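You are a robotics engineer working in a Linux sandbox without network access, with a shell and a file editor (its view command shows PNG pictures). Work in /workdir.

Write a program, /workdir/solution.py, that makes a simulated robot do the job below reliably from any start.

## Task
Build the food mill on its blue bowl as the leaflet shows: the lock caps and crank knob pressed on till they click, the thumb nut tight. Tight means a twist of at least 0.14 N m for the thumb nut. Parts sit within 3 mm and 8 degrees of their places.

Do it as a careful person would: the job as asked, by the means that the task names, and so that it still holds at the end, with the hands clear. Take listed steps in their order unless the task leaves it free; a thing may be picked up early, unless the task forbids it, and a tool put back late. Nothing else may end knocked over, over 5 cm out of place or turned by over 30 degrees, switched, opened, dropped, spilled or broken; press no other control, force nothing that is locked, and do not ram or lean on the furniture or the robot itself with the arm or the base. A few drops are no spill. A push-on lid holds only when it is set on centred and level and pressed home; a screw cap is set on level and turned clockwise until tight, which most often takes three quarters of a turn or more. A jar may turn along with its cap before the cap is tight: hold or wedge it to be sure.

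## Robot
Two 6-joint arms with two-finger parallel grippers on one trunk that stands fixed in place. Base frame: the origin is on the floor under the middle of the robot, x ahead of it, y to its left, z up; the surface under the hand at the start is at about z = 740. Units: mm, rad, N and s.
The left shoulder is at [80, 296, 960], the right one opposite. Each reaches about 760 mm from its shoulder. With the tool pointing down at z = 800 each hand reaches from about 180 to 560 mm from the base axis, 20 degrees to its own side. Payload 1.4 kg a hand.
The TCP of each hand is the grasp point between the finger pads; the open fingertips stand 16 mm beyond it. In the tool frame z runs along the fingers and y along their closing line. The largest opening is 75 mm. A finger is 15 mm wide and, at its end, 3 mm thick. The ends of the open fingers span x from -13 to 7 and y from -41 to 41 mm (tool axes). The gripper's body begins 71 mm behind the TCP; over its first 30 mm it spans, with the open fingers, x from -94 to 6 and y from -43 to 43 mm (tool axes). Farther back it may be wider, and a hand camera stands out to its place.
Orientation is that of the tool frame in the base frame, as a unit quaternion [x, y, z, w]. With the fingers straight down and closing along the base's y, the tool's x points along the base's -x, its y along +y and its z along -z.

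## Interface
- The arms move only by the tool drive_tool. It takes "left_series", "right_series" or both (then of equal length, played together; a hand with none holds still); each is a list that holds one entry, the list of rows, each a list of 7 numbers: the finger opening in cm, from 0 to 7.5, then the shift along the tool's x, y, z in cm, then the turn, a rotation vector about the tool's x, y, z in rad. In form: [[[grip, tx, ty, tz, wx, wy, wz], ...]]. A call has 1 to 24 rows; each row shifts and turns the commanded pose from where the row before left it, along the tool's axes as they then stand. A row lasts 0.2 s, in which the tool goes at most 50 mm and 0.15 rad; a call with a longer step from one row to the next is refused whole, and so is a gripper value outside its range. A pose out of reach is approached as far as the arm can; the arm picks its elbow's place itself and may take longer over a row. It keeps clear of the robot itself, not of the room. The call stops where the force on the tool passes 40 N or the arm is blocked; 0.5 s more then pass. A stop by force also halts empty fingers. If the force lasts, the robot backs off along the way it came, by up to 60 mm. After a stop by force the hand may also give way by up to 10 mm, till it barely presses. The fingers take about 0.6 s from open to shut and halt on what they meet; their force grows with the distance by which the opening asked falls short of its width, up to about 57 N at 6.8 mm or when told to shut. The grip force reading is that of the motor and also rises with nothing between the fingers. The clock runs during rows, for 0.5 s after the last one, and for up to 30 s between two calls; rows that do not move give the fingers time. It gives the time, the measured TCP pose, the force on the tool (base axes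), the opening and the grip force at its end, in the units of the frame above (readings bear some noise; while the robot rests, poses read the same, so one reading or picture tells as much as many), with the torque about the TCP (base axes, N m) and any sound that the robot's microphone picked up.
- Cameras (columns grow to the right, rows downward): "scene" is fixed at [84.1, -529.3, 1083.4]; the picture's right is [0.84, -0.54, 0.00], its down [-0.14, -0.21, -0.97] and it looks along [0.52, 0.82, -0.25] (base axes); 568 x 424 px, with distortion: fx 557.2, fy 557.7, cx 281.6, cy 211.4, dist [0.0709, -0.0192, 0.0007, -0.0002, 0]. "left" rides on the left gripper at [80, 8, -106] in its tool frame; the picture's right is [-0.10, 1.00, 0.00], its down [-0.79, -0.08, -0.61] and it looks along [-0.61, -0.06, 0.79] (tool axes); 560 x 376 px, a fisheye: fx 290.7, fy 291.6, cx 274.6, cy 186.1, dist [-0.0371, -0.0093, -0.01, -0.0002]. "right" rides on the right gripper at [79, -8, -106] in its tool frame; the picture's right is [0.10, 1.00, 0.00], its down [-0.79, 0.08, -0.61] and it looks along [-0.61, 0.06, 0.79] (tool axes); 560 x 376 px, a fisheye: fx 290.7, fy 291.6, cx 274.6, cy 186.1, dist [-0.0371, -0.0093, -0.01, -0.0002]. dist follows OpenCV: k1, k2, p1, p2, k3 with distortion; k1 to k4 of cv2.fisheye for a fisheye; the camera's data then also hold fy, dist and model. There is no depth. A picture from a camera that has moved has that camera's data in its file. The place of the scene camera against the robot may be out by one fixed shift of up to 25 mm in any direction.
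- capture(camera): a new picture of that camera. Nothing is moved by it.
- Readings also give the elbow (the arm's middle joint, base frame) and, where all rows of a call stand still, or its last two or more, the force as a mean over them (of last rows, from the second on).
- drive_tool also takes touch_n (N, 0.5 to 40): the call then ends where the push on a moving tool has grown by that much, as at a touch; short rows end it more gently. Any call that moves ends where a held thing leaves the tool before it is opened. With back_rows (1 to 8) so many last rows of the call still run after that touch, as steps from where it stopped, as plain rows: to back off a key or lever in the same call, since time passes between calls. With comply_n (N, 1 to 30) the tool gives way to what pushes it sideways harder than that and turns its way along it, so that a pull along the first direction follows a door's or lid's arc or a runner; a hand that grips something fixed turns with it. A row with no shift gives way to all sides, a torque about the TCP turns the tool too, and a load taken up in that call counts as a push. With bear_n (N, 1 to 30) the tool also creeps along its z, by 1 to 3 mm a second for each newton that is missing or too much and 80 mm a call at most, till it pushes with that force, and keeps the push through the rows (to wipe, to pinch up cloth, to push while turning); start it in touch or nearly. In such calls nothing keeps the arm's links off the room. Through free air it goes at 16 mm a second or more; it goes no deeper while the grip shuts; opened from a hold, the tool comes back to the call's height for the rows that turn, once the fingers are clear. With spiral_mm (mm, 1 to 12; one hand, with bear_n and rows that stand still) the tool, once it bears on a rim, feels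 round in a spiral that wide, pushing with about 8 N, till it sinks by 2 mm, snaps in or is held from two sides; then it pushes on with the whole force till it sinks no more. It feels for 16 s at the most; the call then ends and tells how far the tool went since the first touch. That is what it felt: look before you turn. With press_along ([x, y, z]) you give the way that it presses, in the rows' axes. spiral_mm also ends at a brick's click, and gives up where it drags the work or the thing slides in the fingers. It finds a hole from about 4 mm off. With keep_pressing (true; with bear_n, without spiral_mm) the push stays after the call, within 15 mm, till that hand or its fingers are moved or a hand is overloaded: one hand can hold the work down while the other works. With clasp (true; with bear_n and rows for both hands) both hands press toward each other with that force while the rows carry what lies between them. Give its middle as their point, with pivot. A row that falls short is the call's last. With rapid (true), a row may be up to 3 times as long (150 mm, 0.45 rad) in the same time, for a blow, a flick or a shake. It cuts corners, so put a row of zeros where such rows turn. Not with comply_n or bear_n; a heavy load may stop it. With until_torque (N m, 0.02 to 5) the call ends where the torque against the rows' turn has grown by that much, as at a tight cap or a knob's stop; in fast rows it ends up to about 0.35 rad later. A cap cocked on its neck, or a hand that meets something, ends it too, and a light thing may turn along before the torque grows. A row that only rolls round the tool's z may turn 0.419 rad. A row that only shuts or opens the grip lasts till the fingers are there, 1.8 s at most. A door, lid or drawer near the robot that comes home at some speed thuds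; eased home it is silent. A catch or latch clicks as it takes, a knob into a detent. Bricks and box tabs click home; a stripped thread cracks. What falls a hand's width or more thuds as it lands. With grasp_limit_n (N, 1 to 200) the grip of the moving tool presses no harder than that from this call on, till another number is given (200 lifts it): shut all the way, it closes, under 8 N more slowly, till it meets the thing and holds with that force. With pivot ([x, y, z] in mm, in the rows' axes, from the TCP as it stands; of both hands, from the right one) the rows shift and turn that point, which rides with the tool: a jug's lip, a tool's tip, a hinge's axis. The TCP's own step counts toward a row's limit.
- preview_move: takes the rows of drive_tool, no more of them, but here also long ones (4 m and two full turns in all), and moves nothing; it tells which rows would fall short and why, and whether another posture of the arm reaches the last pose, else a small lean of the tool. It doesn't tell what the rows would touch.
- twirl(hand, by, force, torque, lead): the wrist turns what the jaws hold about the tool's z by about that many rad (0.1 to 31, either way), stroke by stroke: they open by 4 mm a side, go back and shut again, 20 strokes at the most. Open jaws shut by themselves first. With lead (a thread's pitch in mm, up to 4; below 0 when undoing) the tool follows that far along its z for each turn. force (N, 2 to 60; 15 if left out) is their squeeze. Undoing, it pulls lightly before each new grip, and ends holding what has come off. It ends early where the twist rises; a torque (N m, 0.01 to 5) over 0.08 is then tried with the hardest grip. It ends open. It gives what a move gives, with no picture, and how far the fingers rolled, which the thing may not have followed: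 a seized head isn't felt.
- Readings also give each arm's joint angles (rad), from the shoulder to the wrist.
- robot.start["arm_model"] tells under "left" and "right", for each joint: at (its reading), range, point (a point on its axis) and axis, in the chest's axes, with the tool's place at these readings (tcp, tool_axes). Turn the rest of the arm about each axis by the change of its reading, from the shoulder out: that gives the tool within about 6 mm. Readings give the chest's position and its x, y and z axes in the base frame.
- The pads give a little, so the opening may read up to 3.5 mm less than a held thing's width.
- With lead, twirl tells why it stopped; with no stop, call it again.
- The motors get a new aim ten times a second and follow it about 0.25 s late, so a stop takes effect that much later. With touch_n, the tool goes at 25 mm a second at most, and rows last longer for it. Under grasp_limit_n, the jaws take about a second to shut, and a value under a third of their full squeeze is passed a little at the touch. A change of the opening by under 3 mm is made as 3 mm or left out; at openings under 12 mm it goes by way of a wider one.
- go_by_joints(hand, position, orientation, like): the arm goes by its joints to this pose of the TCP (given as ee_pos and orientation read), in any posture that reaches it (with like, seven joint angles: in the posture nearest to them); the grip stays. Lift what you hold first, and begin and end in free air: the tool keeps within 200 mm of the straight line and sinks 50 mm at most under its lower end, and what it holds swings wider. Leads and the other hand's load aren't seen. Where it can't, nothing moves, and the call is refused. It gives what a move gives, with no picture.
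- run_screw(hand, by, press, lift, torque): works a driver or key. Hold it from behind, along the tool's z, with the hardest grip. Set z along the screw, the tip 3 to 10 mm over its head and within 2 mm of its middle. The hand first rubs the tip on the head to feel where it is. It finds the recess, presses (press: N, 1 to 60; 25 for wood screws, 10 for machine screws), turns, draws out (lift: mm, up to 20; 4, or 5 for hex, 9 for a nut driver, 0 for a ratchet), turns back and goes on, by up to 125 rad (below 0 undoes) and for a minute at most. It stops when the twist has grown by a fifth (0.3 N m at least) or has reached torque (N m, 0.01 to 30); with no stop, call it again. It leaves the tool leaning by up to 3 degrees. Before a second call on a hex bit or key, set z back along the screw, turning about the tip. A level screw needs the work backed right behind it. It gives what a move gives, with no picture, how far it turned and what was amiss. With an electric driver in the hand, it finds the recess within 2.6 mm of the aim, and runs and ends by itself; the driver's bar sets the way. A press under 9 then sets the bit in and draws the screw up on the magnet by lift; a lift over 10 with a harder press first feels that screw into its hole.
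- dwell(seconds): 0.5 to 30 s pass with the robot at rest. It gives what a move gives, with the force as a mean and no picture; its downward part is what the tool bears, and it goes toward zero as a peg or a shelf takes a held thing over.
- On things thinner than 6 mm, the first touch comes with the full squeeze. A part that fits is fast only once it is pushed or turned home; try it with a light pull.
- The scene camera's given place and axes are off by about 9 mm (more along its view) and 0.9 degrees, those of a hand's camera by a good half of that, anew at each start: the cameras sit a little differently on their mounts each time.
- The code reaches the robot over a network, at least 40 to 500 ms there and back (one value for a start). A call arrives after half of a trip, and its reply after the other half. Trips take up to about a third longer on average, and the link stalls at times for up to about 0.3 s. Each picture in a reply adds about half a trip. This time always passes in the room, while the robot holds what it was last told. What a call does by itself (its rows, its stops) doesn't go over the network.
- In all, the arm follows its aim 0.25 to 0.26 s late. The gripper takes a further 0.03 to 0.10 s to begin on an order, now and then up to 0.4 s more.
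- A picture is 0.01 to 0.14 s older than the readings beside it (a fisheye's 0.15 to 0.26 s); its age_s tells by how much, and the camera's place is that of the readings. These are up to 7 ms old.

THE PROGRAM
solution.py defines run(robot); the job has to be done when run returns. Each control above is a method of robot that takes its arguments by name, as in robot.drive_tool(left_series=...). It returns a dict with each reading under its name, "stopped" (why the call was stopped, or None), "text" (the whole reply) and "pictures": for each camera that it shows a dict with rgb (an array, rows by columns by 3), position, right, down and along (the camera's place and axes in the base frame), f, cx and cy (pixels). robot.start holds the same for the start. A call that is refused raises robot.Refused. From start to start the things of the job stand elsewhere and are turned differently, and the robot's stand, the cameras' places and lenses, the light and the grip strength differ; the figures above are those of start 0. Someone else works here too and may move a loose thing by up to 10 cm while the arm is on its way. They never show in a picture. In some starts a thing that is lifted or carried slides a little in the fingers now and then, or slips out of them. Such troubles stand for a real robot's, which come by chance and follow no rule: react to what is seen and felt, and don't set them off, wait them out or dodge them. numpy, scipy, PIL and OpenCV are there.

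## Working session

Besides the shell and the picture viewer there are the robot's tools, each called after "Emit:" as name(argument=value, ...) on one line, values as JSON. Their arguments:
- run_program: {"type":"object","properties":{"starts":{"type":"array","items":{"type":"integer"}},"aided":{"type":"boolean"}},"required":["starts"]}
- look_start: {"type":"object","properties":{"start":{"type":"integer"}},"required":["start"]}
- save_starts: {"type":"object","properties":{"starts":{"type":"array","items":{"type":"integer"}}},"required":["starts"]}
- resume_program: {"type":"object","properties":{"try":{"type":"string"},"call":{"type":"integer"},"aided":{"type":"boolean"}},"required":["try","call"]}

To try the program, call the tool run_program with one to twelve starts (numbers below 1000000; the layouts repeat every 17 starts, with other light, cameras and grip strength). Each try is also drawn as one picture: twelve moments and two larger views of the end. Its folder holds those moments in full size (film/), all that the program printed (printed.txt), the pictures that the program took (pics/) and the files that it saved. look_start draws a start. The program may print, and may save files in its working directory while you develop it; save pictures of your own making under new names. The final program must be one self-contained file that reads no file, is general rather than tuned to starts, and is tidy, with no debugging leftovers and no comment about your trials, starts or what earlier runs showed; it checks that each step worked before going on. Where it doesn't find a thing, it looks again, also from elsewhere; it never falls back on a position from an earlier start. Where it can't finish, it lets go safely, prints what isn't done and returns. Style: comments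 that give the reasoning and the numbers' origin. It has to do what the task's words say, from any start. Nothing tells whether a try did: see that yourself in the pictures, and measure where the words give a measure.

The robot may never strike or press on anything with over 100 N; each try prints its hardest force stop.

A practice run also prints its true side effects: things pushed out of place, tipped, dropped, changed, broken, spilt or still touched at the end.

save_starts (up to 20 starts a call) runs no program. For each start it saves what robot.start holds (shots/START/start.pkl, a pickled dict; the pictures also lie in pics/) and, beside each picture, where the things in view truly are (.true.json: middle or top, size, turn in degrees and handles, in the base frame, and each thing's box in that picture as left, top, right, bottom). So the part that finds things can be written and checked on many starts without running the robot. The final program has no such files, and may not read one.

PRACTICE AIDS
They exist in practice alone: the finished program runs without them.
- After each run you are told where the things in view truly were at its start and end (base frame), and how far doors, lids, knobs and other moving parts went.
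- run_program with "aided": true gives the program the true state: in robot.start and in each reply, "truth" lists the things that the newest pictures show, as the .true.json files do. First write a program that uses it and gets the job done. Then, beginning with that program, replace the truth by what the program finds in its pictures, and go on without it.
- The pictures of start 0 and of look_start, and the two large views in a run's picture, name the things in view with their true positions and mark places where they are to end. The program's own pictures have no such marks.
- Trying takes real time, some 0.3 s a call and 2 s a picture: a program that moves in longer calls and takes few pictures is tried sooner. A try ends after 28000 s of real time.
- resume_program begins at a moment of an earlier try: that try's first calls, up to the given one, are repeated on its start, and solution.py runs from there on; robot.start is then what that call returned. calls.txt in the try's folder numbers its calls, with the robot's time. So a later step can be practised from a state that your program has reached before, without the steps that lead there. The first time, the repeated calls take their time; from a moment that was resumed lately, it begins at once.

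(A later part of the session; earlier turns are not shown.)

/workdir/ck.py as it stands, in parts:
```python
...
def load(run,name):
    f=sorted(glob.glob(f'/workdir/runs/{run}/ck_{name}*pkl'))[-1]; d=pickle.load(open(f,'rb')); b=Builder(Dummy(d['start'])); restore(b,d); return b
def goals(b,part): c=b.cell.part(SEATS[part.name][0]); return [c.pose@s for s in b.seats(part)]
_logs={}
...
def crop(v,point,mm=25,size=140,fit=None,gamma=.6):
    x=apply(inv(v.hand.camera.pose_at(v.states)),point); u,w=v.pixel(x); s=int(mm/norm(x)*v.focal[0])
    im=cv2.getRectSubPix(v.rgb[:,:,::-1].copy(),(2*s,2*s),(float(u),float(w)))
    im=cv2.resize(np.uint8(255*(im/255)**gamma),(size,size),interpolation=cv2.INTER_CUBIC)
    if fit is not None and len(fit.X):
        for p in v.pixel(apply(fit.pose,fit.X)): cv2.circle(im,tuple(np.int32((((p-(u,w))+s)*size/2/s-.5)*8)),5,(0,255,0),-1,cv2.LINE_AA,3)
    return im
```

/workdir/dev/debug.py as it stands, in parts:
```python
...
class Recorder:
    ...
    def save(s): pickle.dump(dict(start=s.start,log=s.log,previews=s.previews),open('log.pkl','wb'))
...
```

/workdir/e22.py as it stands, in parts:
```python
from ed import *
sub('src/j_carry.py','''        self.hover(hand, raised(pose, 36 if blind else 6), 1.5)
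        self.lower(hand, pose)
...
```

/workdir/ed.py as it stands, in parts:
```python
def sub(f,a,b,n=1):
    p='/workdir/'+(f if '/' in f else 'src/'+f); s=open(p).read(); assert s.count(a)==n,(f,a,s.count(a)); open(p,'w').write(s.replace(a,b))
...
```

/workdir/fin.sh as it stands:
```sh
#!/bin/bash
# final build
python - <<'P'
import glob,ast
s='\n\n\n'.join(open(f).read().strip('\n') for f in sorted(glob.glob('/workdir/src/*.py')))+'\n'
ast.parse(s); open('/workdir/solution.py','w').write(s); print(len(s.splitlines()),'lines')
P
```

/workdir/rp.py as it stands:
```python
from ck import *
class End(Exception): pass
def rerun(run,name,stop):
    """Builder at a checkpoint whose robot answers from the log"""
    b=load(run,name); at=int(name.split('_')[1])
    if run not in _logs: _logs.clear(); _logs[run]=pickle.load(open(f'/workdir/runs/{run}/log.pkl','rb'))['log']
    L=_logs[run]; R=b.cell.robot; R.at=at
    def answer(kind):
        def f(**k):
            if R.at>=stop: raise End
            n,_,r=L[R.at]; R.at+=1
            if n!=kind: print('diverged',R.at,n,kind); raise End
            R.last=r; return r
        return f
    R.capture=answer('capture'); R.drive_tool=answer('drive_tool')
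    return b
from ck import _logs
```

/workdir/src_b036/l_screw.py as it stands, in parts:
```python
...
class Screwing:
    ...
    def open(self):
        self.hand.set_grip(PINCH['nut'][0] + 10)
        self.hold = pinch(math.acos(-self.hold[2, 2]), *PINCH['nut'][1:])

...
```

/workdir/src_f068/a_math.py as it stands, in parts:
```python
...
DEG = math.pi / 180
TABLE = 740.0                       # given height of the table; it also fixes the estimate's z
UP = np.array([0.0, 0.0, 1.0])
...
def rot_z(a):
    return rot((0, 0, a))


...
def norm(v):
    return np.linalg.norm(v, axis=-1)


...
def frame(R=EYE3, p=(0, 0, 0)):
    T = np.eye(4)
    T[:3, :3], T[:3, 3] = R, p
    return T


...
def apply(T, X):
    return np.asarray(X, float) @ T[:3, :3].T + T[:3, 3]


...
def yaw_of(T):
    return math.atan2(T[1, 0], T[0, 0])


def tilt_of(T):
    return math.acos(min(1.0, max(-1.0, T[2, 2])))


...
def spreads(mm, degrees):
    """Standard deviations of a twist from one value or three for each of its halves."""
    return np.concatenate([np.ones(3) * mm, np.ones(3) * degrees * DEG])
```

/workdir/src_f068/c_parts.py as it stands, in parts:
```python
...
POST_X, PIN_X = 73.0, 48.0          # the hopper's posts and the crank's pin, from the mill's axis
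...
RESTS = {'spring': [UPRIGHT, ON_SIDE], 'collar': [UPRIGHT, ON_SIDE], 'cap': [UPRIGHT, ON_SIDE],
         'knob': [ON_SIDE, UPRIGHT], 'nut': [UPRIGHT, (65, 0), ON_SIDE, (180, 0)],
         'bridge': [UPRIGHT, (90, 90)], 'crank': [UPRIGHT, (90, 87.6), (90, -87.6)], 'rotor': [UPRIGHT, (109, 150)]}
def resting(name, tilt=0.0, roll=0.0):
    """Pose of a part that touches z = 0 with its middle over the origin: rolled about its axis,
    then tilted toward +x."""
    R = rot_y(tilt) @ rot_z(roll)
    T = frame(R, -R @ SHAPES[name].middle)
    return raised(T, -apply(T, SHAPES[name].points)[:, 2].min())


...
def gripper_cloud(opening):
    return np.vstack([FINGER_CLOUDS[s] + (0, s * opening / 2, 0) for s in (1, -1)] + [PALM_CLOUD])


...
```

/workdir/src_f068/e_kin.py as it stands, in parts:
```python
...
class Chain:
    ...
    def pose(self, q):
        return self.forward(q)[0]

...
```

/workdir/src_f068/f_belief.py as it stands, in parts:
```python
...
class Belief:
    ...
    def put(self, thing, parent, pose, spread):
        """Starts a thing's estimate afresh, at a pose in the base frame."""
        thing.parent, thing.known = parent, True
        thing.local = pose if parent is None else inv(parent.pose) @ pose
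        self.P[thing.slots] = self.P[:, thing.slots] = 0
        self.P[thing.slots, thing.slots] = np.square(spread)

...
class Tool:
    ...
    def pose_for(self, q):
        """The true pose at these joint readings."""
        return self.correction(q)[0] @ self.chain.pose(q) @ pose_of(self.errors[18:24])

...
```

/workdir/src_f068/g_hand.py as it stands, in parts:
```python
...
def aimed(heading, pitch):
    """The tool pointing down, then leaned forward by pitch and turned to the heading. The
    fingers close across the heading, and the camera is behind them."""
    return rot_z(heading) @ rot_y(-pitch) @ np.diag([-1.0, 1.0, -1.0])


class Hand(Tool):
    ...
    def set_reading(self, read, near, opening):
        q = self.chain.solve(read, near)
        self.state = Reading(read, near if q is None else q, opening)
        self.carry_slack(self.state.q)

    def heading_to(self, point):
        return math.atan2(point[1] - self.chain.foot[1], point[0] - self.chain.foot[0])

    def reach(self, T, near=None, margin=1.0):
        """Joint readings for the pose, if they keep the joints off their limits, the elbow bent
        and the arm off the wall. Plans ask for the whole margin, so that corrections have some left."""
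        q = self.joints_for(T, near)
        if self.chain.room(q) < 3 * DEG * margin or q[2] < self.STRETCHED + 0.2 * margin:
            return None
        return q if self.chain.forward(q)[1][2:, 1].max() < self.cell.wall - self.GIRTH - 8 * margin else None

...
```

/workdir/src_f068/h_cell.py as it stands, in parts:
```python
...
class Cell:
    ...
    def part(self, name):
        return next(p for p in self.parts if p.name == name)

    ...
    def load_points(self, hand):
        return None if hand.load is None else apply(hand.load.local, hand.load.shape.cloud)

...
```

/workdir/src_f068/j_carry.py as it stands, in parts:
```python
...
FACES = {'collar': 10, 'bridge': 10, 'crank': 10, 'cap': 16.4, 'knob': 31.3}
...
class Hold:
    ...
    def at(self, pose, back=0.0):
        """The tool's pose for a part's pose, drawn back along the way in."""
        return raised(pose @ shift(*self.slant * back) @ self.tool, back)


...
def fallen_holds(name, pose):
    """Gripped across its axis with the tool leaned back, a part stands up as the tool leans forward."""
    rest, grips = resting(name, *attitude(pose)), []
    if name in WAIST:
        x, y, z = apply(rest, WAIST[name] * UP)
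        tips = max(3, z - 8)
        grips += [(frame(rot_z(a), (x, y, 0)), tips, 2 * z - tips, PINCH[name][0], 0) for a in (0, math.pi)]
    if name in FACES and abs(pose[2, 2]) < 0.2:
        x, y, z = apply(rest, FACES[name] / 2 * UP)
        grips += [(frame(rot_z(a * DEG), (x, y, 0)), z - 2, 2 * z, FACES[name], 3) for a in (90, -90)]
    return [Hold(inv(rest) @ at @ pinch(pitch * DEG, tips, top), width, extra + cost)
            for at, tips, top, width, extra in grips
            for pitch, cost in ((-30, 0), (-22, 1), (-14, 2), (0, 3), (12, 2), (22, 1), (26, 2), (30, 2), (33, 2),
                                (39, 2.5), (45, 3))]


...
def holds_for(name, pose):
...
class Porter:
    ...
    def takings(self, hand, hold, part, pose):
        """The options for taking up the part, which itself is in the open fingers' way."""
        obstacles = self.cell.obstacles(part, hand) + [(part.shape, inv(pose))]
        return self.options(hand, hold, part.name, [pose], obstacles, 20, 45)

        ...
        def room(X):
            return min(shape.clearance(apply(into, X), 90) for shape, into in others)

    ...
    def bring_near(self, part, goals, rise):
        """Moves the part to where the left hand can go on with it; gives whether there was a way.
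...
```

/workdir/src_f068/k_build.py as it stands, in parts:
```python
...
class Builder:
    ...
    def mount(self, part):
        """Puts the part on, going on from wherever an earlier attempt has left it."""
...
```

View /workdir/v/a.png

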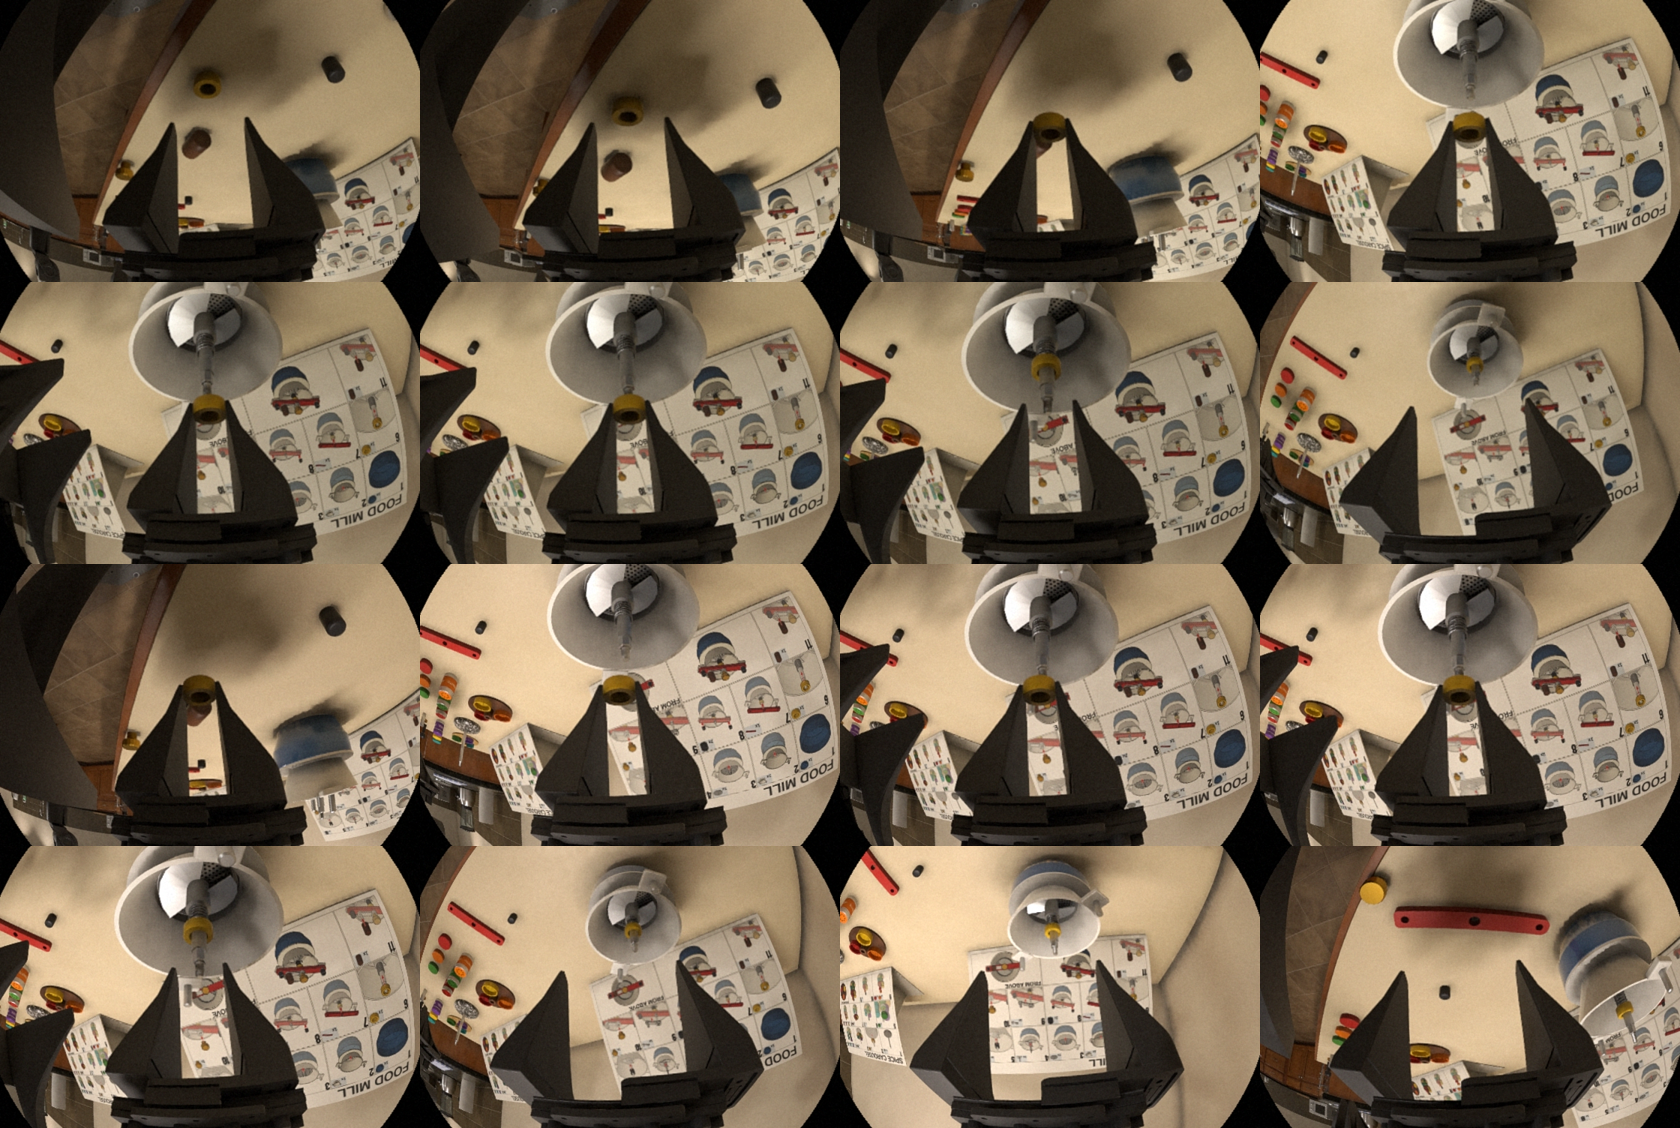

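```bash
cd /workdir; cat > dr.py <<'E'
import json,glob,sys,re,numpy as np,cv2
from PIL import Image
rows=[]
for run in ('068_start230','068_start213'):
    fs=sorted(glob.glob(f'runs/{run}/pics/*_left.json'),key=lambda f:int(re.findall(r'(\d+)_left',f)[0]))
    P=[(f,json.load(open(f))) for f in fs]
    idx=[i for i,(f,j) in enumerate(P) if j['position'][2]<880 and j['position'][1]>200 and j['position'][0]>150]
    k=idx[-1]-4
    last=None; ims=[]
    for f,j in P[k:]:
        p=np.array(j['position'])
        if last is None or np.linalg.norm(p-last)>3: 
            ims.append(np.array(Image.open(f[:-4]+'png').convert('RGB').resize((480,322)))); print(run,f[-14:],np.round(p),np.round(j['along'],2))
        last=p
        if len(ims)==6: break
    rows+= [np.hstack(ims[:3]),np.hstack(ims[3:6])]
Image.fromarray(np.vstack(rows)).save('v/a.png')
E
python3 dr.py
```

```text
068_start230 1195_left.json [244. 317. 995.] [ 0.59  0.01 -0.8 ]
068_start230 1202_left.json [242. 229. 876.] [ 0.71  0.66 -0.24]
068_start230 1207_left.json [231. 259. 810.] [0.82 0.57 0.05]Traceback (most recent call last):
  File "/workdir/dr.py", line 16, in <module>
    rows+= [np.hstack(ims[:3]),np.hstack(ims[3:6])]
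                               ~~~~~~~~~^^^^^^^^^^
    return _nx.concatenate(arrs, 1, dtype=dtype, casting=casting)
           ~~~~~~~~~~~~~~~^^^^^^^^^^^^^^^^^^^^^^^^^^^^^^^^^^^^^^^
ValueError: need at least one array to concatenate
```

View /workdir/v/a.png

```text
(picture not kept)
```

```bash
cd /workdir; cat > dr.py <<'E'
import json,glob,sys,re,numpy as np,cv2
from PIL import Image
rows=[]
for run in ('068_start230','068_start213'):
    fs=sorted(glob.glob(f'runs/{run}/pics/*_left.json'),key=lambda f:int(re.findall(r'(\d+)_left',f)[0]))
    P=[(f,json.load(open(f))) for f in fs]
    n=lambda f:int(re.findall(r'(\d+)_left',f)[0])
    idx=[i for i,(f,j) in enumerate(P) if n(f)>740 and j['position'][2]<900 and j['along'][1]>0.1 and j['position'][1]>200]
    k=idx[0]-1
    last=None; ims=[]
    for f,j in P[k:]:
        p=np.array(j['position'])
        if last is None or np.linalg.norm(p-last)>3: 
            ims.append(np.array(Image.open(f[:-4]+'png').convert('RGB').resize((420,282)))); print(run,f[-14:],np.round(p),np.round(j['along'],2))
        last=p
        if len(ims)==8: break
    ims+=[ims[0]*0]*8
    rows+= [np.hstack(ims[:4]),np.hstack(ims[4:8])]
Image.fromarray(np.vstack(rows)).save('v/b.png')
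E
python3 dr.py
```

```text
068_start230 /916_left.json [332. 184. 990.] [ 0.77 -0.49 -0.4 ]
068_start230 /925_left.json [185. 271. 893.] [ 0.9   0.32 -0.3 ]
068_start230 /935_left.json [265. 273. 821.] [ 0.77  0.63 -0.07]
068_start230 /938_left.json [263. 274. 793.] [ 0.78  0.62 -0.06]
068_start230 /943_left.json [264. 273. 810.] [ 0.78  0.62 -0.06]
068_start230 /965_left.json [ 334.  146. 1085.] [ 0.71 -0.42 -0.57]
068_start230 /969_left.json [ 266.   78. 1046.] [ 0.9  -0.12 -0.42]
068_start230 /974_left.json [288. 325. 995.] [ 0.6   0.03 -0.8 ]
068_start213 /861_left.json [339. 192. 996.] [ 0.73 -0.51 -0.44]
068_start213 /870_left.json [189. 262. 894.] [ 0.88  0.36 -0.31]
068_start213 /878_left.json [260. 273. 822.] [ 0.79  0.61 -0.08]
068_start213 /880_left.json [264. 274. 792.] [ 0.77  0.63 -0.06]
068_start213 /888_left.json [264. 273. 811.] [ 0.78  0.63 -0.06]
068_start213 /908_left.json [ 327.  143. 1086.] [ 0.71 -0.41 -0.57]
068_start213 /913_left.json [ 263.   70. 1048.] [ 0.9  -0.11 -0.42]
068_start213 /917_left.json [288. 316. 995.] [ 0.6   0.04 -0.8 ]
```

View /workdir/v/b.png

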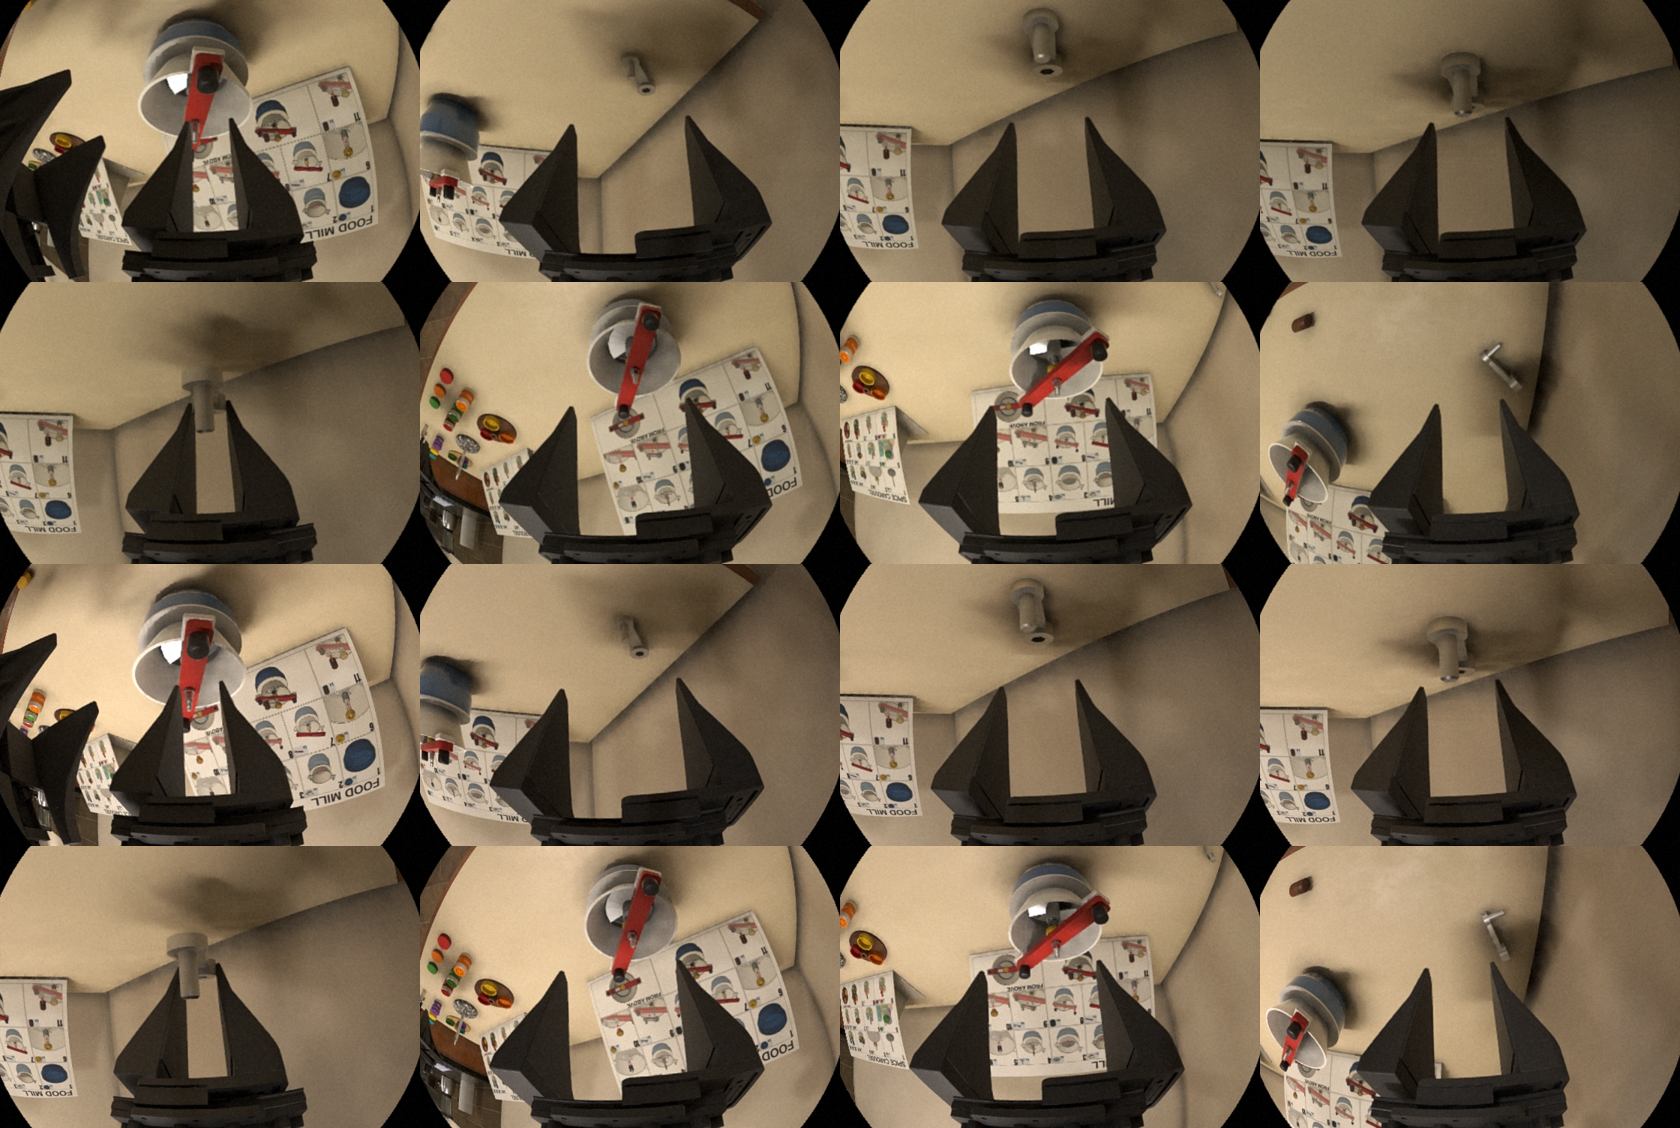

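```bash
cd /workdir; sed -n 941,958p runs/068_start230/calls.txt | tr '\n' ';'; echo; sed -n 886,900p runs/068_start213/calls.txt | tr '\n' ';'; cat > t213.py <<'E'
from rp import *
b=rerun('067_start213','9_540',2000)
c=b.cell; cr=c.part('crank')
real=Cell.take
def take(self,hand,share,path,grip,wait=2):
    if hand.load is cr:
        print('share',share,'wall',c.wall,'rows',len(path))
        for q in [hand.state.q]+path[:14]:
            P=hand.pose_for(q); X=apply(P,np.vstack([gripper_cloud(22),self.load_points(hand)]))
            print(P[:3,3].round(),P[:3,2].round(2),'wallgap',round(c.wall-X[:,1].max(),1),np.round(q/DEG))
        L=_logs['067_start213']
        for n,k,r in L[c.robot.at:c.robot.at+2]: print(n,r.get('left_ee_pos'))
        raise End
    real(self,hand,share,path,grip,wait)
Cell.take=take
try: b.mount(cr)
except End: print('end',c.robot.at)
E
timeout 100 python3 t213.py 2>&1 | grep -v "  look" | tail -22
```

```text
941 1059.0 s drive_tool;942 1060.3 s drive_tool;943 1061.2 s drive_tool;944 1062.2 s drive_tool;945 1064.8 s drive_tool;946 1065.9 s drive_tool;947 1066.9 s drive_tool;948 1067.9 s drive_tool;949 1070.5 s drive_tool;950 1070.8 s preview_move;951 1072.2 s drive_tool;952 1072.4 s preview_move;953 1072.7 s preview_move;954 1075.5 s drive_tool;955 1075.8 s capture;956 1076.2 s capture;957 1076.7 s preview_move;958 1076.9 s preview_move;
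886 959.5 s drive_tool;887 960.3 s drive_tool;888 962.8 s drive_tool;889 963.8 s drive_tool;890 964.7 s drive_tool;891 965.5 s drive_tool;892 968.0 s drive_tool;893 968.1 s preview_move;894 969.5 s drive_tool;895 969.7 s preview_move;896 969.8 s preview_move;897 972.3 s drive_tool;898 972.4 s capture;899 972.7 s capture;900 973.0 s preview_move;[380. 327. 906.] [ 0.54  0.48 -0.7 ] wallgap 40.6 [  8. -11. 140.  13. 123.  41.]
[374. 323. 928.] [ 0.54  0.48 -0.69] wallgap 44.8 [  9. -15. 137.  20. 124.  42.]
[369. 321. 940.] [ 0.54  0.48 -0.69] wallgap 46.8 [ 10. -17. 135.  24. 124.  43.]
[378. 311. 940.] [ 0.56  0.43 -0.71] wallgap 55.7 [ 10. -15. 133.  24. 122.  40.]
[387. 297. 940.] [ 0.58  0.37 -0.73] wallgap 67.4 [ 11. -13. 132.  23. 119.  36.]
Traceback (most recent call last):
  File "/workdir/t213.py", line 16, in <module>
    try: b.mount(cr)
         ~~~~~~~^^^^
  File "/workdir/src/k_build.py", line 329, in mount
    self.bring(part)
    ~~~~~~~~~~^^^^^^
  File "/workdir/src/k_build.py", line 129, in bring
    cell.travel(hand, porter.tool_for(hand, raised(self.goal(part), rise)))
    ~~~~~~~~~~~^^^^^^^^^^^^^^^^^^^^^^^^^^^^^^^^^^^^^^^^^^^^^^^^^^^^^^^^^^^^
  File "/workdir/src/h_cell.py", line 218, in travel
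    self.take(hand, share, path, grip, wait)
    ~~~~~~~~~^^^^^^^^^^^^^^^^^^^^^^^^^^^^^^^
  File "/workdir/t213.py", line 11, in take
    L=_logs['067_start213']
      ^^^^^
NameError: name '_logs' is not defined
```

```bash
cd /workdir; python3 - <<'E'
for run,pic in (('068_start230',943),('068_start213',888)):
    L=[l.split() for l in open(f'runs/{run}/calls.txt')]
    n=0; out=[]
    for l in L:
        if l[3]!='preview_move': n+=1
        if pic-8<=n<=pic+16: out.append(f'{l[0]}:{l[1]}{l[3][:4]}'+('*' if n==pic and l[3]!='preview_move' else ''))
    print(' '.join(out))
E
sed -i 's/^from rp import \*/from rp import *\nfrom ck import _logs/' t213.py; timeout 100 python3 t213.py 2>&1 | grep -v "  look" | tail -22; ls runs/068_start230/pics | grep -E "^9[3-6].*png" | tr '\n' ' '
```

```text
share 1.0 wall 417.5 rows 35
[369. 357. 793.] [ 0.54  0.48 -0.69] wallgap 10.9 [  1.   9. 156. -27. 119.  34.]
[373. 355. 800.] [ 0.54  0.48 -0.69] wallgap 13.1 [  1.   7. 155. -24. 120.  34.]
[376. 353. 808.] [ 0.54  0.48 -0.69] wallgap 15.3 [  2.   6. 154. -21. 120.  35.]
[378. 350. 815.] [ 0.54  0.48 -0.7 ] wallgap 17.6 [  2.   4. 153. -18. 120.  35.]
[381. 348. 823.] [ 0.54  0.48 -0.7 ] wallgap 19.9 [  3.   3. 151. -15. 121.  36.]
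[383. 345. 832.] [ 0.54  0.48 -0.7 ] wallgap 22.5 [  3.   1. 150. -11. 121.  37.]
[384. 343. 843.] [ 0.54  0.48 -0.7 ] wallgap 25.4 [  4.  -1. 148.  -8. 121.  37.]
[385. 339. 855.] [ 0.54  0.48 -0.7 ] wallgap 28.7 [  5.  -3. 146.  -3. 122.  38.]
[385. 336. 869.] [ 0.54  0.48 -0.7 ] wallgap 32.4 [  6.  -5. 144.   2. 122.  39.]
[384. 332. 886.] [ 0.54  0.48 -0.7 ] wallgap 36.4 [  7.  -8. 142.   7. 123.  40.]
[380. 327. 906.] [ 0.54  0.48 -0.7 ] wallgap 40.6 [  8. -11. 140.  13. 123.  41.]
[374. 323. 928.] [ 0.54  0.48 -0.69] wallgap 44.8 [  9. -15. 137.  20. 124.  42.]
[369. 321. 940.] [ 0.54  0.48 -0.69] wallgap 46.8 [ 10. -17. 135.  24. 124.  43.]
[378. 311. 940.] [ 0.56  0.43 -0.71] wallgap 55.7 [ 10. -15. 133.  24. 122.  40.]
[387. 297. 940.] [ 0.58  0.37 -0.73] wallgap 67.4 [ 11. -13. 132.  23. 119.  36.]
drive_tool [421.4, 229.4, 946.1]
drive_tool [479.1, 78.1, 941.2]
end 556
935_left.png 936_left.png 938_left.png 943_left.png 965_left.png 969_left.png 
```

```bash
cd /workdir; sed -n 925,1075p runs/068_start230/calls.txt | awk '{printf "%s%s ", (NR%10==1? $1":"$2:""), substr($4,1,1)}'; echo; ls runs/068_start230/pics | grep -E "^(9[0-9][0-9]|10[0-2][0-9])_.*png" | sort -n | tr '\n' ' ' | sed 's/.png//g'; ls runs/068_start230/film
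```

```text
925:1027.0p p d c p p d c c p 935:1046.3p p d c c p d d d d 945:1064.8d d d d d p d p p d 955:1075.8c c p p d c c p p d 965:1085.3c c p p p d c c p p 975:1093.3p p p p d d c p p p 985:1119.2d d c p p p d c c p 995:1136.2d d d d d d d d d p 1005:1149.4d p p d c c p p d c 1015:1157.0c p p d c c p p p d 1025:1169.1c p p p p p d d c p 1035:1183.5p p d d c p p p d c 1045:1196.2c p d d d d d d d d 1055:1215.4d p d p p d c p p d 1065:1224.4c c p p d c p p p d 1075:1236.3c 
901_left 902_left 903_right 904_right 915_left 916_left 917_right 918_right 925_left 935_left 936_left 938_left 943_left 965_left 969_left 970_left 974_left 979_left 983_left 988_left 989_left 994_left 995_left 1011_left 1012_left 1016_left 1017_left 1021_left 1022_left 1027_left 1028_left 00_0s.png
01_51s.png
02_103s.png
03_144s.png
04_232s.png
05_324s.png
06_500s.png
07_688s.png
08_849s.png
09_991s.png
10_1221s.png
11_1360s.png
```

```bash
cd /workdir; sed -n 868,915p runs/068_start230/calls.txt | awk '{printf "%s:%s%s ", $1,$2, substr($4,1,1)}'; echo; ls runs/068_start213/pics | grep -E "^(8[7-9][0-9]|9[0-2][0-9])_.*png" | sort -n | tr '\n' ' ' | sed 's/.png//g'; echo; sed -n 818,862p runs/068_start213/calls.txt | awk '{printf "%s:%s%s ", $1,$2, substr($4,1,1)}'; python3 - <<'E'
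import pickle,numpy as np
for run in ('067_start213','063_start196','062_start179'):
    L=pickle.load(open(f'runs/{run}/log.pkl','rb'))['log']
    print(run)
    for i,(n,k,r) in enumerate(L):
        if n=='drive_tool' and 'left_series' in k and r['left_ee_pos'][1]>335 and r['left_ee_pos'][2]<830 and r['left_ee_pos'][0]<400 and r['left_opening']<30:
            print(' ',i,r['left_ee_pos'],r.get('left_mean force'),r['left_opening'],r['left_grip_force'],[(t['centre'],t['yaw'],t['tilt']) for t in r['truth'] if 'crank'==t['name'][-5:]])
E
```

```text
868:966.2p 869:966.4p 870:970.7d 871:971.0c 872:971.6p 873:971.8p 874:972.2p 875:972.4p 876:973.8d 877:974.8d 878:975.1p 879:975.3p 880:978.7d 881:979.0c 882:979.5c 883:981.1d 884:981.4c 885:983.4d 886:984.5d 887:985.4d 888:987.0d 889:987.3c 890:987.8p 891:988.2p 892:988.5p 893:988.8p 894:989.2p 895:989.5p 896:991.4d 897:992.5d 898:993.7d 899:994.6d 900:997.4d 901:998.5d 902:999.5d 903:1000.5d 904:1003.0d 905:1003.2p 906:1004.6d 907:1004.8p 908:1005.1p 909:1009.5d 910:1009.8c 911:1010.3p 912:1010.6p 913:1013.0d 914:1013.2c 915:1013.5c 
870_left 871_left 878_left 880_left 888_left 908_left 909_left 913_left 917_left 922_left 926_left 
818:876.4c 819:876.6c 820:877.0p 821:877.1p 822:878.3d 823:879.2d 824:879.3p 825:883.0d 826:883.1c 827:884.8d 828:885.0c 829:886.8d 830:888.0d 831:889.3d 832:890.5d 833:891.4d 834:892.9d 835:893.0c 836:893.3p 837:893.7p 838:893.9p 839:894.1p 840:894.3p 841:896.2d 842:897.3d 843:898.4d 844:899.2d 845:901.9d 846:902.9d 847:903.8d 848:904.6d 849:907.1d 850:907.2p 851:908.5d 852:908.7p 853:908.8p 854:913.1d 855:913.2c 856:913.5c 857:913.8p 858:914.0p 859:916.2d 860:916.4c 861:917.2p 862:917.4p 067_start213
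  552 [367.5, 355.5, 767.6] [0.11, 0.66, 2.08] 21.6 59.0 [([355.0, 345.0, 753.0], -139.0, 0)]
  553 [367.5, 355.5, 767.6] [-0.27, 0.21, 1.97] 21.6 58.9 [([355.0, 345.0, 753.0], -139.0, 0)]
  554 [368.7, 356.2, 802.5] [-0.24, 0.53, -1.89] 21.6 59.2 [([356.0, 345.0, 787.0], -139.0, 1)]
063_start196
  606 [366.2, 356.3, 767.8] [-0.18, -0.07, 2.5] 21.6 58.9 [([355.0, 346.0, 753.0], -138.0, 0)]
  607 [366.3, 356.3, 767.8] [-0.12, -0.21, 3.15] 21.6 59.2 [([355.0, 346.0, 753.0], -138.0, 0)]
  608 [367.2, 355.8, 802.2] [-0.5, 0.43, -1.8] 21.6 59.2 [([355.0, 346.0, 786.0], -138.0, 0)]
062_start179
  659 [367.4, 355.7, 767.1] [-0.91, 0.07, 1.2] 21.7 58.5 [([356.0, 345.0, 753.0], -139.0, 0)]
  660 [367.5, 355.5, 767.1] [-0.7, 0.13, 0.01] 21.7 59.3 [([356.0, 345.0, 753.0], -139.0, 0)]
  661 [368.9, 355.4, 801.5] [-0.17, -0.13, -2.1] 21.7 58.6 [([357.0, 345.0, 786.0], -139.0, 0)]
```

```bash
cd /workdir; ls runs/068_start213/film | tr '\n' ' '; python3 - <<'E'
from PIL import Image
a=Image.open('runs/068_start230/film/09_991s.png'); print(a.size)
b=Image.open('runs/068_start230/film/10_1221s.png')
w,h=a.size
box=(0,int(h*.05),int(w*.45),int(h*.5))
im=Image.new('RGB',(1500,560)); im.paste(a.crop(box).resize((750,560),Image.LANCZOS),(0,0)); im.paste(b.crop(box).resize((750,560),Image.LANCZOS),(750,0)); im.save('v/b.png')
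E
sed -n '/def find_wall\|wall = \|\.wall/p' src/i_find.py
```

```text
00_0s.png 01_46s.png 02_97s.png 03_144s.png 04_207s.png 05_288s.png 06_449s.png 07_616s.png 08_759s.png 09_888s.png 10_1103s.png 11_1248s.png (640, 400)
            self.cell.wall = MAP_Y[line.argmax()]
        y = max(self.cell.wall - 100, 300)
```

View /workdir/v/b.png

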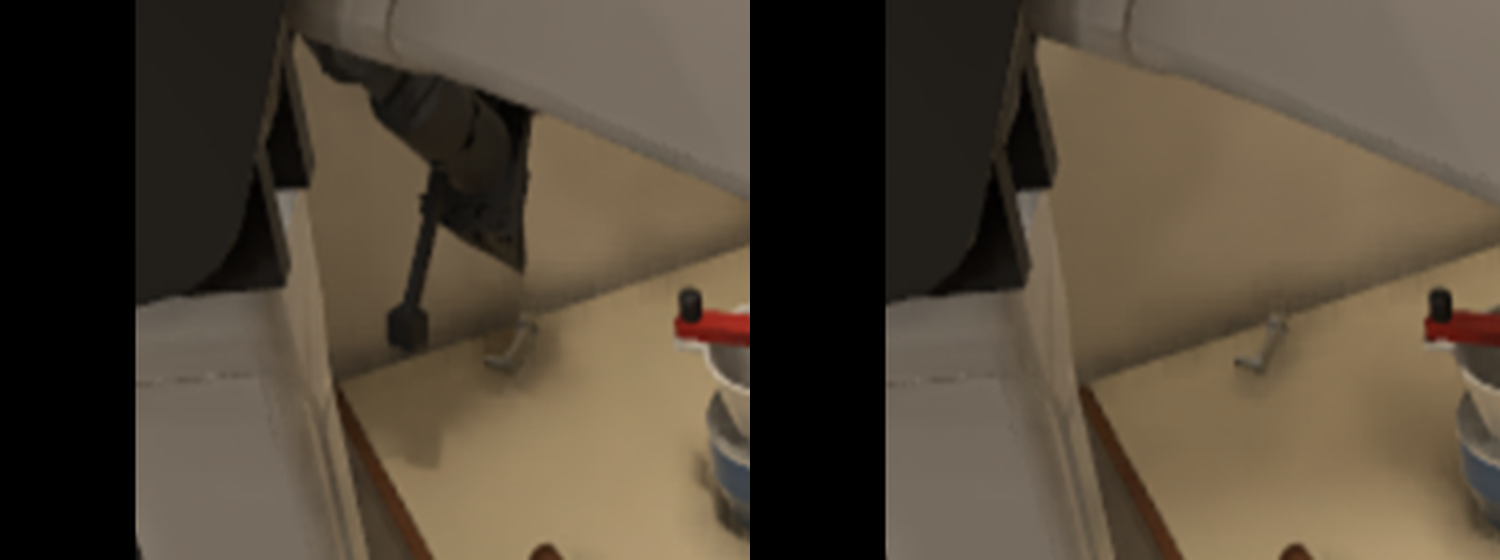

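```bash
cd /workdir; sed -n 46,84p src/c_parts.py; python3 - <<'E'
from ed import sub
sub('src/j_carry.py','''        x, y, z = apply(rest, FACES[name] / 2 * UP)
        grips += [(frame(rot_z(a * DEG), (x, y, 0)), z - 2, 2 * z, FACES[name], 3) for a in (90, -90)]
''','''        # Where a crank's hub lies too near something, its arm or its pin's end may have room.
        for along, width, cost in [(0, FACES[name], 3)] + [(PIN_X / 2, 6.2, 6), (PIN_X, 26, 8)] * (name == 'crank'):
            x, y, z = apply(rest, (along, 0, width / 2))
            tips = z - (6 if along else 2)
            grips += [(frame(rot_z(a * DEG), (x, y, 0)), max(3, tips), 2 * z, width, cost) for a in (90, -90)]
''')
E
cat > t213b.py <<'E'
from rp import *
import time,sys
b=load('067_start213','9_540')
c=b.cell; r=c.part('crank'); P=b.porter
k=int(sys.argv[1]); (x,y,yaw)=[(378,374,-133),(382,370,-153)][k//2]
tilt,roll=[t for t in RESTS['crank'] if 60<t[0]<120][k%2]
rest=resting('crank',tilt*DEG,roll*DEG)
T=frame(rot_z(yaw*DEG-yaw_of(rest)))@rest
T[:3,3]+=np.array([x,y,TABLE])-apply(T,r.shape.middle)*(1,1,0)
b.belief.put(r,None,T,spreads(1,1))
for h in c.hands:
    pt=(330, 290, 930) if h is c.left else (310, -410, 930); q=h.reach(frame(aimed(h.heading_to(pt),10*DEG),pt)); h.set_reading(h.chain.pose(q),q,75); h.aim=q
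print(k,'hub',T[:3,3].round(),'middle',apply(T,r.shape.middle).round(),[(h.width,round(P.takings(c.left,h,r,r.pose)[0][0],1)) for h in holds_for('crank',r.pose) if P.takings(c.left,h,r,r.pose)],flush=True)
def pick(hand,part,hold,lift=35): print(k,'pick',hand.side,hold.width,hold.at(part.pose)[:3,2:].T.round(2).tolist())
P.pick=pick; P.set_down=lambda hand,pose:print(k,'down',pose[:3,3].round(),tilt_of(pose)/DEG)
t=time.time()
print(k,P.bring_near(r,goals(b,r),45),time.time()-t)
E
for k in 0 1 2 3; do timeout 100 python3 t213b.py $k 2>&1 | tail -5 & done; wait
```

```text
# The ways a part may rest, as tilt and roll in degrees: first as it is laid out, then as it may
# land when dropped. The rotor lies on its blades' rim and its tip; the other large parts stay upright.
UPRIGHT, ON_SIDE = (0, 0), (90, 0)
RESTS = {'spring': [UPRIGHT, ON_SIDE], 'collar': [UPRIGHT, ON_SIDE], 'cap': [UPRIGHT, ON_SIDE],
         'knob': [ON_SIDE, UPRIGHT], 'nut': [UPRIGHT, (65, 0), ON_SIDE, (180, 0)],
         'bridge': [UPRIGHT, (90, 90)], 'crank': [UPRIGHT, (90, 87.6), (90, -87.6)], 'rotor': [UPRIGHT, (109, 150)]}


def resting(name, tilt=0.0, roll=0.0):
    """Pose of a part that touches z = 0 with its middle over the origin: rolled about its axis,
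    then tilted toward +x."""
    R = rot_y(tilt) @ rot_z(roll)
    T = frame(R, -R @ SHAPES[name].middle)
    return raised(T, -apply(T, SHAPES[name].points)[:, 2].min())


def rests(name):
    return [resting(name, tilt * DEG, roll * DEG) for tilt, roll in RESTS.get(name, [UPRIGHT])]


def attitude(pose):
    return tilt_of(pose), math.atan2(pose[2, 1], -pose[2, 0])


def fallen(pose):
    return tilt_of(pose) > 40 * DEG


def slanted(pose):
    """Neither upright nor upside down."""
    return abs(pose[2, 2]) < 0.975


def landed(name, pose, tilt=None):
    """The pose on the table under this one, with the given tilt or else the next one it can fall to."""
    now, roll = attitude(pose)
    if tilt is None:
        tilt = max(t for t, _ in RESTS.get(name, []) + [UPRIGHT, (180, 0)] if t < now / DEG + 10) * DEG
    heading = yaw_of(pose @ frame(rot_z(-roll) @ rot_y(-now)))
3 hub [397. 392. 751.] middle [382. 370. 750.] [(26, np.float64(4.1))]
1 hub [384. 400. 751.] middle [378. 374. 750.] [(26, np.float64(4.5)), (26, np.float64(2.3))]
0 hub [403. 382. 751.] middle [378. 374. 750.] [(6.2, np.float64(3.7)), (26, np.float64(4.5)), (26, np.float64(2.3))]
2 hub [408. 369. 751.] middle [382. 370. 750.] [(6.2, np.float64(11.9)), (6.2, np.float64(2.5)), (26, np.float64(4.1))]
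```

```bash
cd /workdir; nproc; cat >> t213b.py <<'E'
E
sed -i 's/^t=time.time()/t=time.time()\nrp_=P.plan\ndef plan(hand,part,g,rise,start=None):\n    o=rp_(hand,part,g,rise,start)\n    if start is None: print(k,"plan",hand.side,len(g),round(tilt_of(g[0])\/DEG),round(o[0],1),round(time.time()-t),flush=True)\n    return o\nP.plan=plan/' t213b.py; for k in 1 3; do timeout 60 python3 t213b.py $k > t$k.txt 2>&1 & done; wait; cat t1.txt t3.txt
```

```text
2
1 hub [384. 400. 751.] middle [378. 374. 750.] [(26, np.float64(4.5)), (26, np.float64(2.3))]
1 plan left 12 48 16.1 9
1 plan left 12 48 16.1 17
1 plan left 12 48 16.3 26
1 plan left 12 48 17.2 34
1 plan left 12 48 16.1 43
1 plan left 12 48 16.1 53
3 hub [397. 392. 751.] middle [382. 370. 750.] [(26, np.float64(4.1))]
3 plan left 12 48 19.3 9
3 plan left 12 48 20.0 17
3 plan left 12 48 19.2 26
3 plan left 12 48 20.7 33
3 plan left 12 48 19.3 42
3 plan left 12 48 19.2 51
```

```bash
cd /workdir; ./fin.sh; cp solution.py final_069.py; cp -r src src_f069; awk 'length>120' solution.py | wc -l; python3 -c "import solution"; grep -c -E "debug|pickle|truth|open\(" solution.py; diff final_068.py final_069.py
```

```text
2912 lines
0
0
1974,1975c1974,1978
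<         x, y, z = apply(rest, FACES[name] / 2 * UP)
<         grips += [(frame(rot_z(a * DEG), (x, y, 0)), z - 2, 2 * z, FACES[name], 3) for a in (90, -90)]
---
>         # Where a crank's hub lies too near something, its arm or its pin's end may have room.
>         for along, width, cost in [(0, FACES[name], 3)] + [(PIN_X / 2, 6.2, 6), (PIN_X, 26, 8)] * (name == 'crank'):
>             x, y, z = apply(rest, (along, 0, width / 2))
>             tips = z - (6 if along else 2)
>             grips += [(frame(rot_z(a * DEG), (x, y, 0)), max(3, tips), 2 * z, width, cost) for a in (90, -90)]
```

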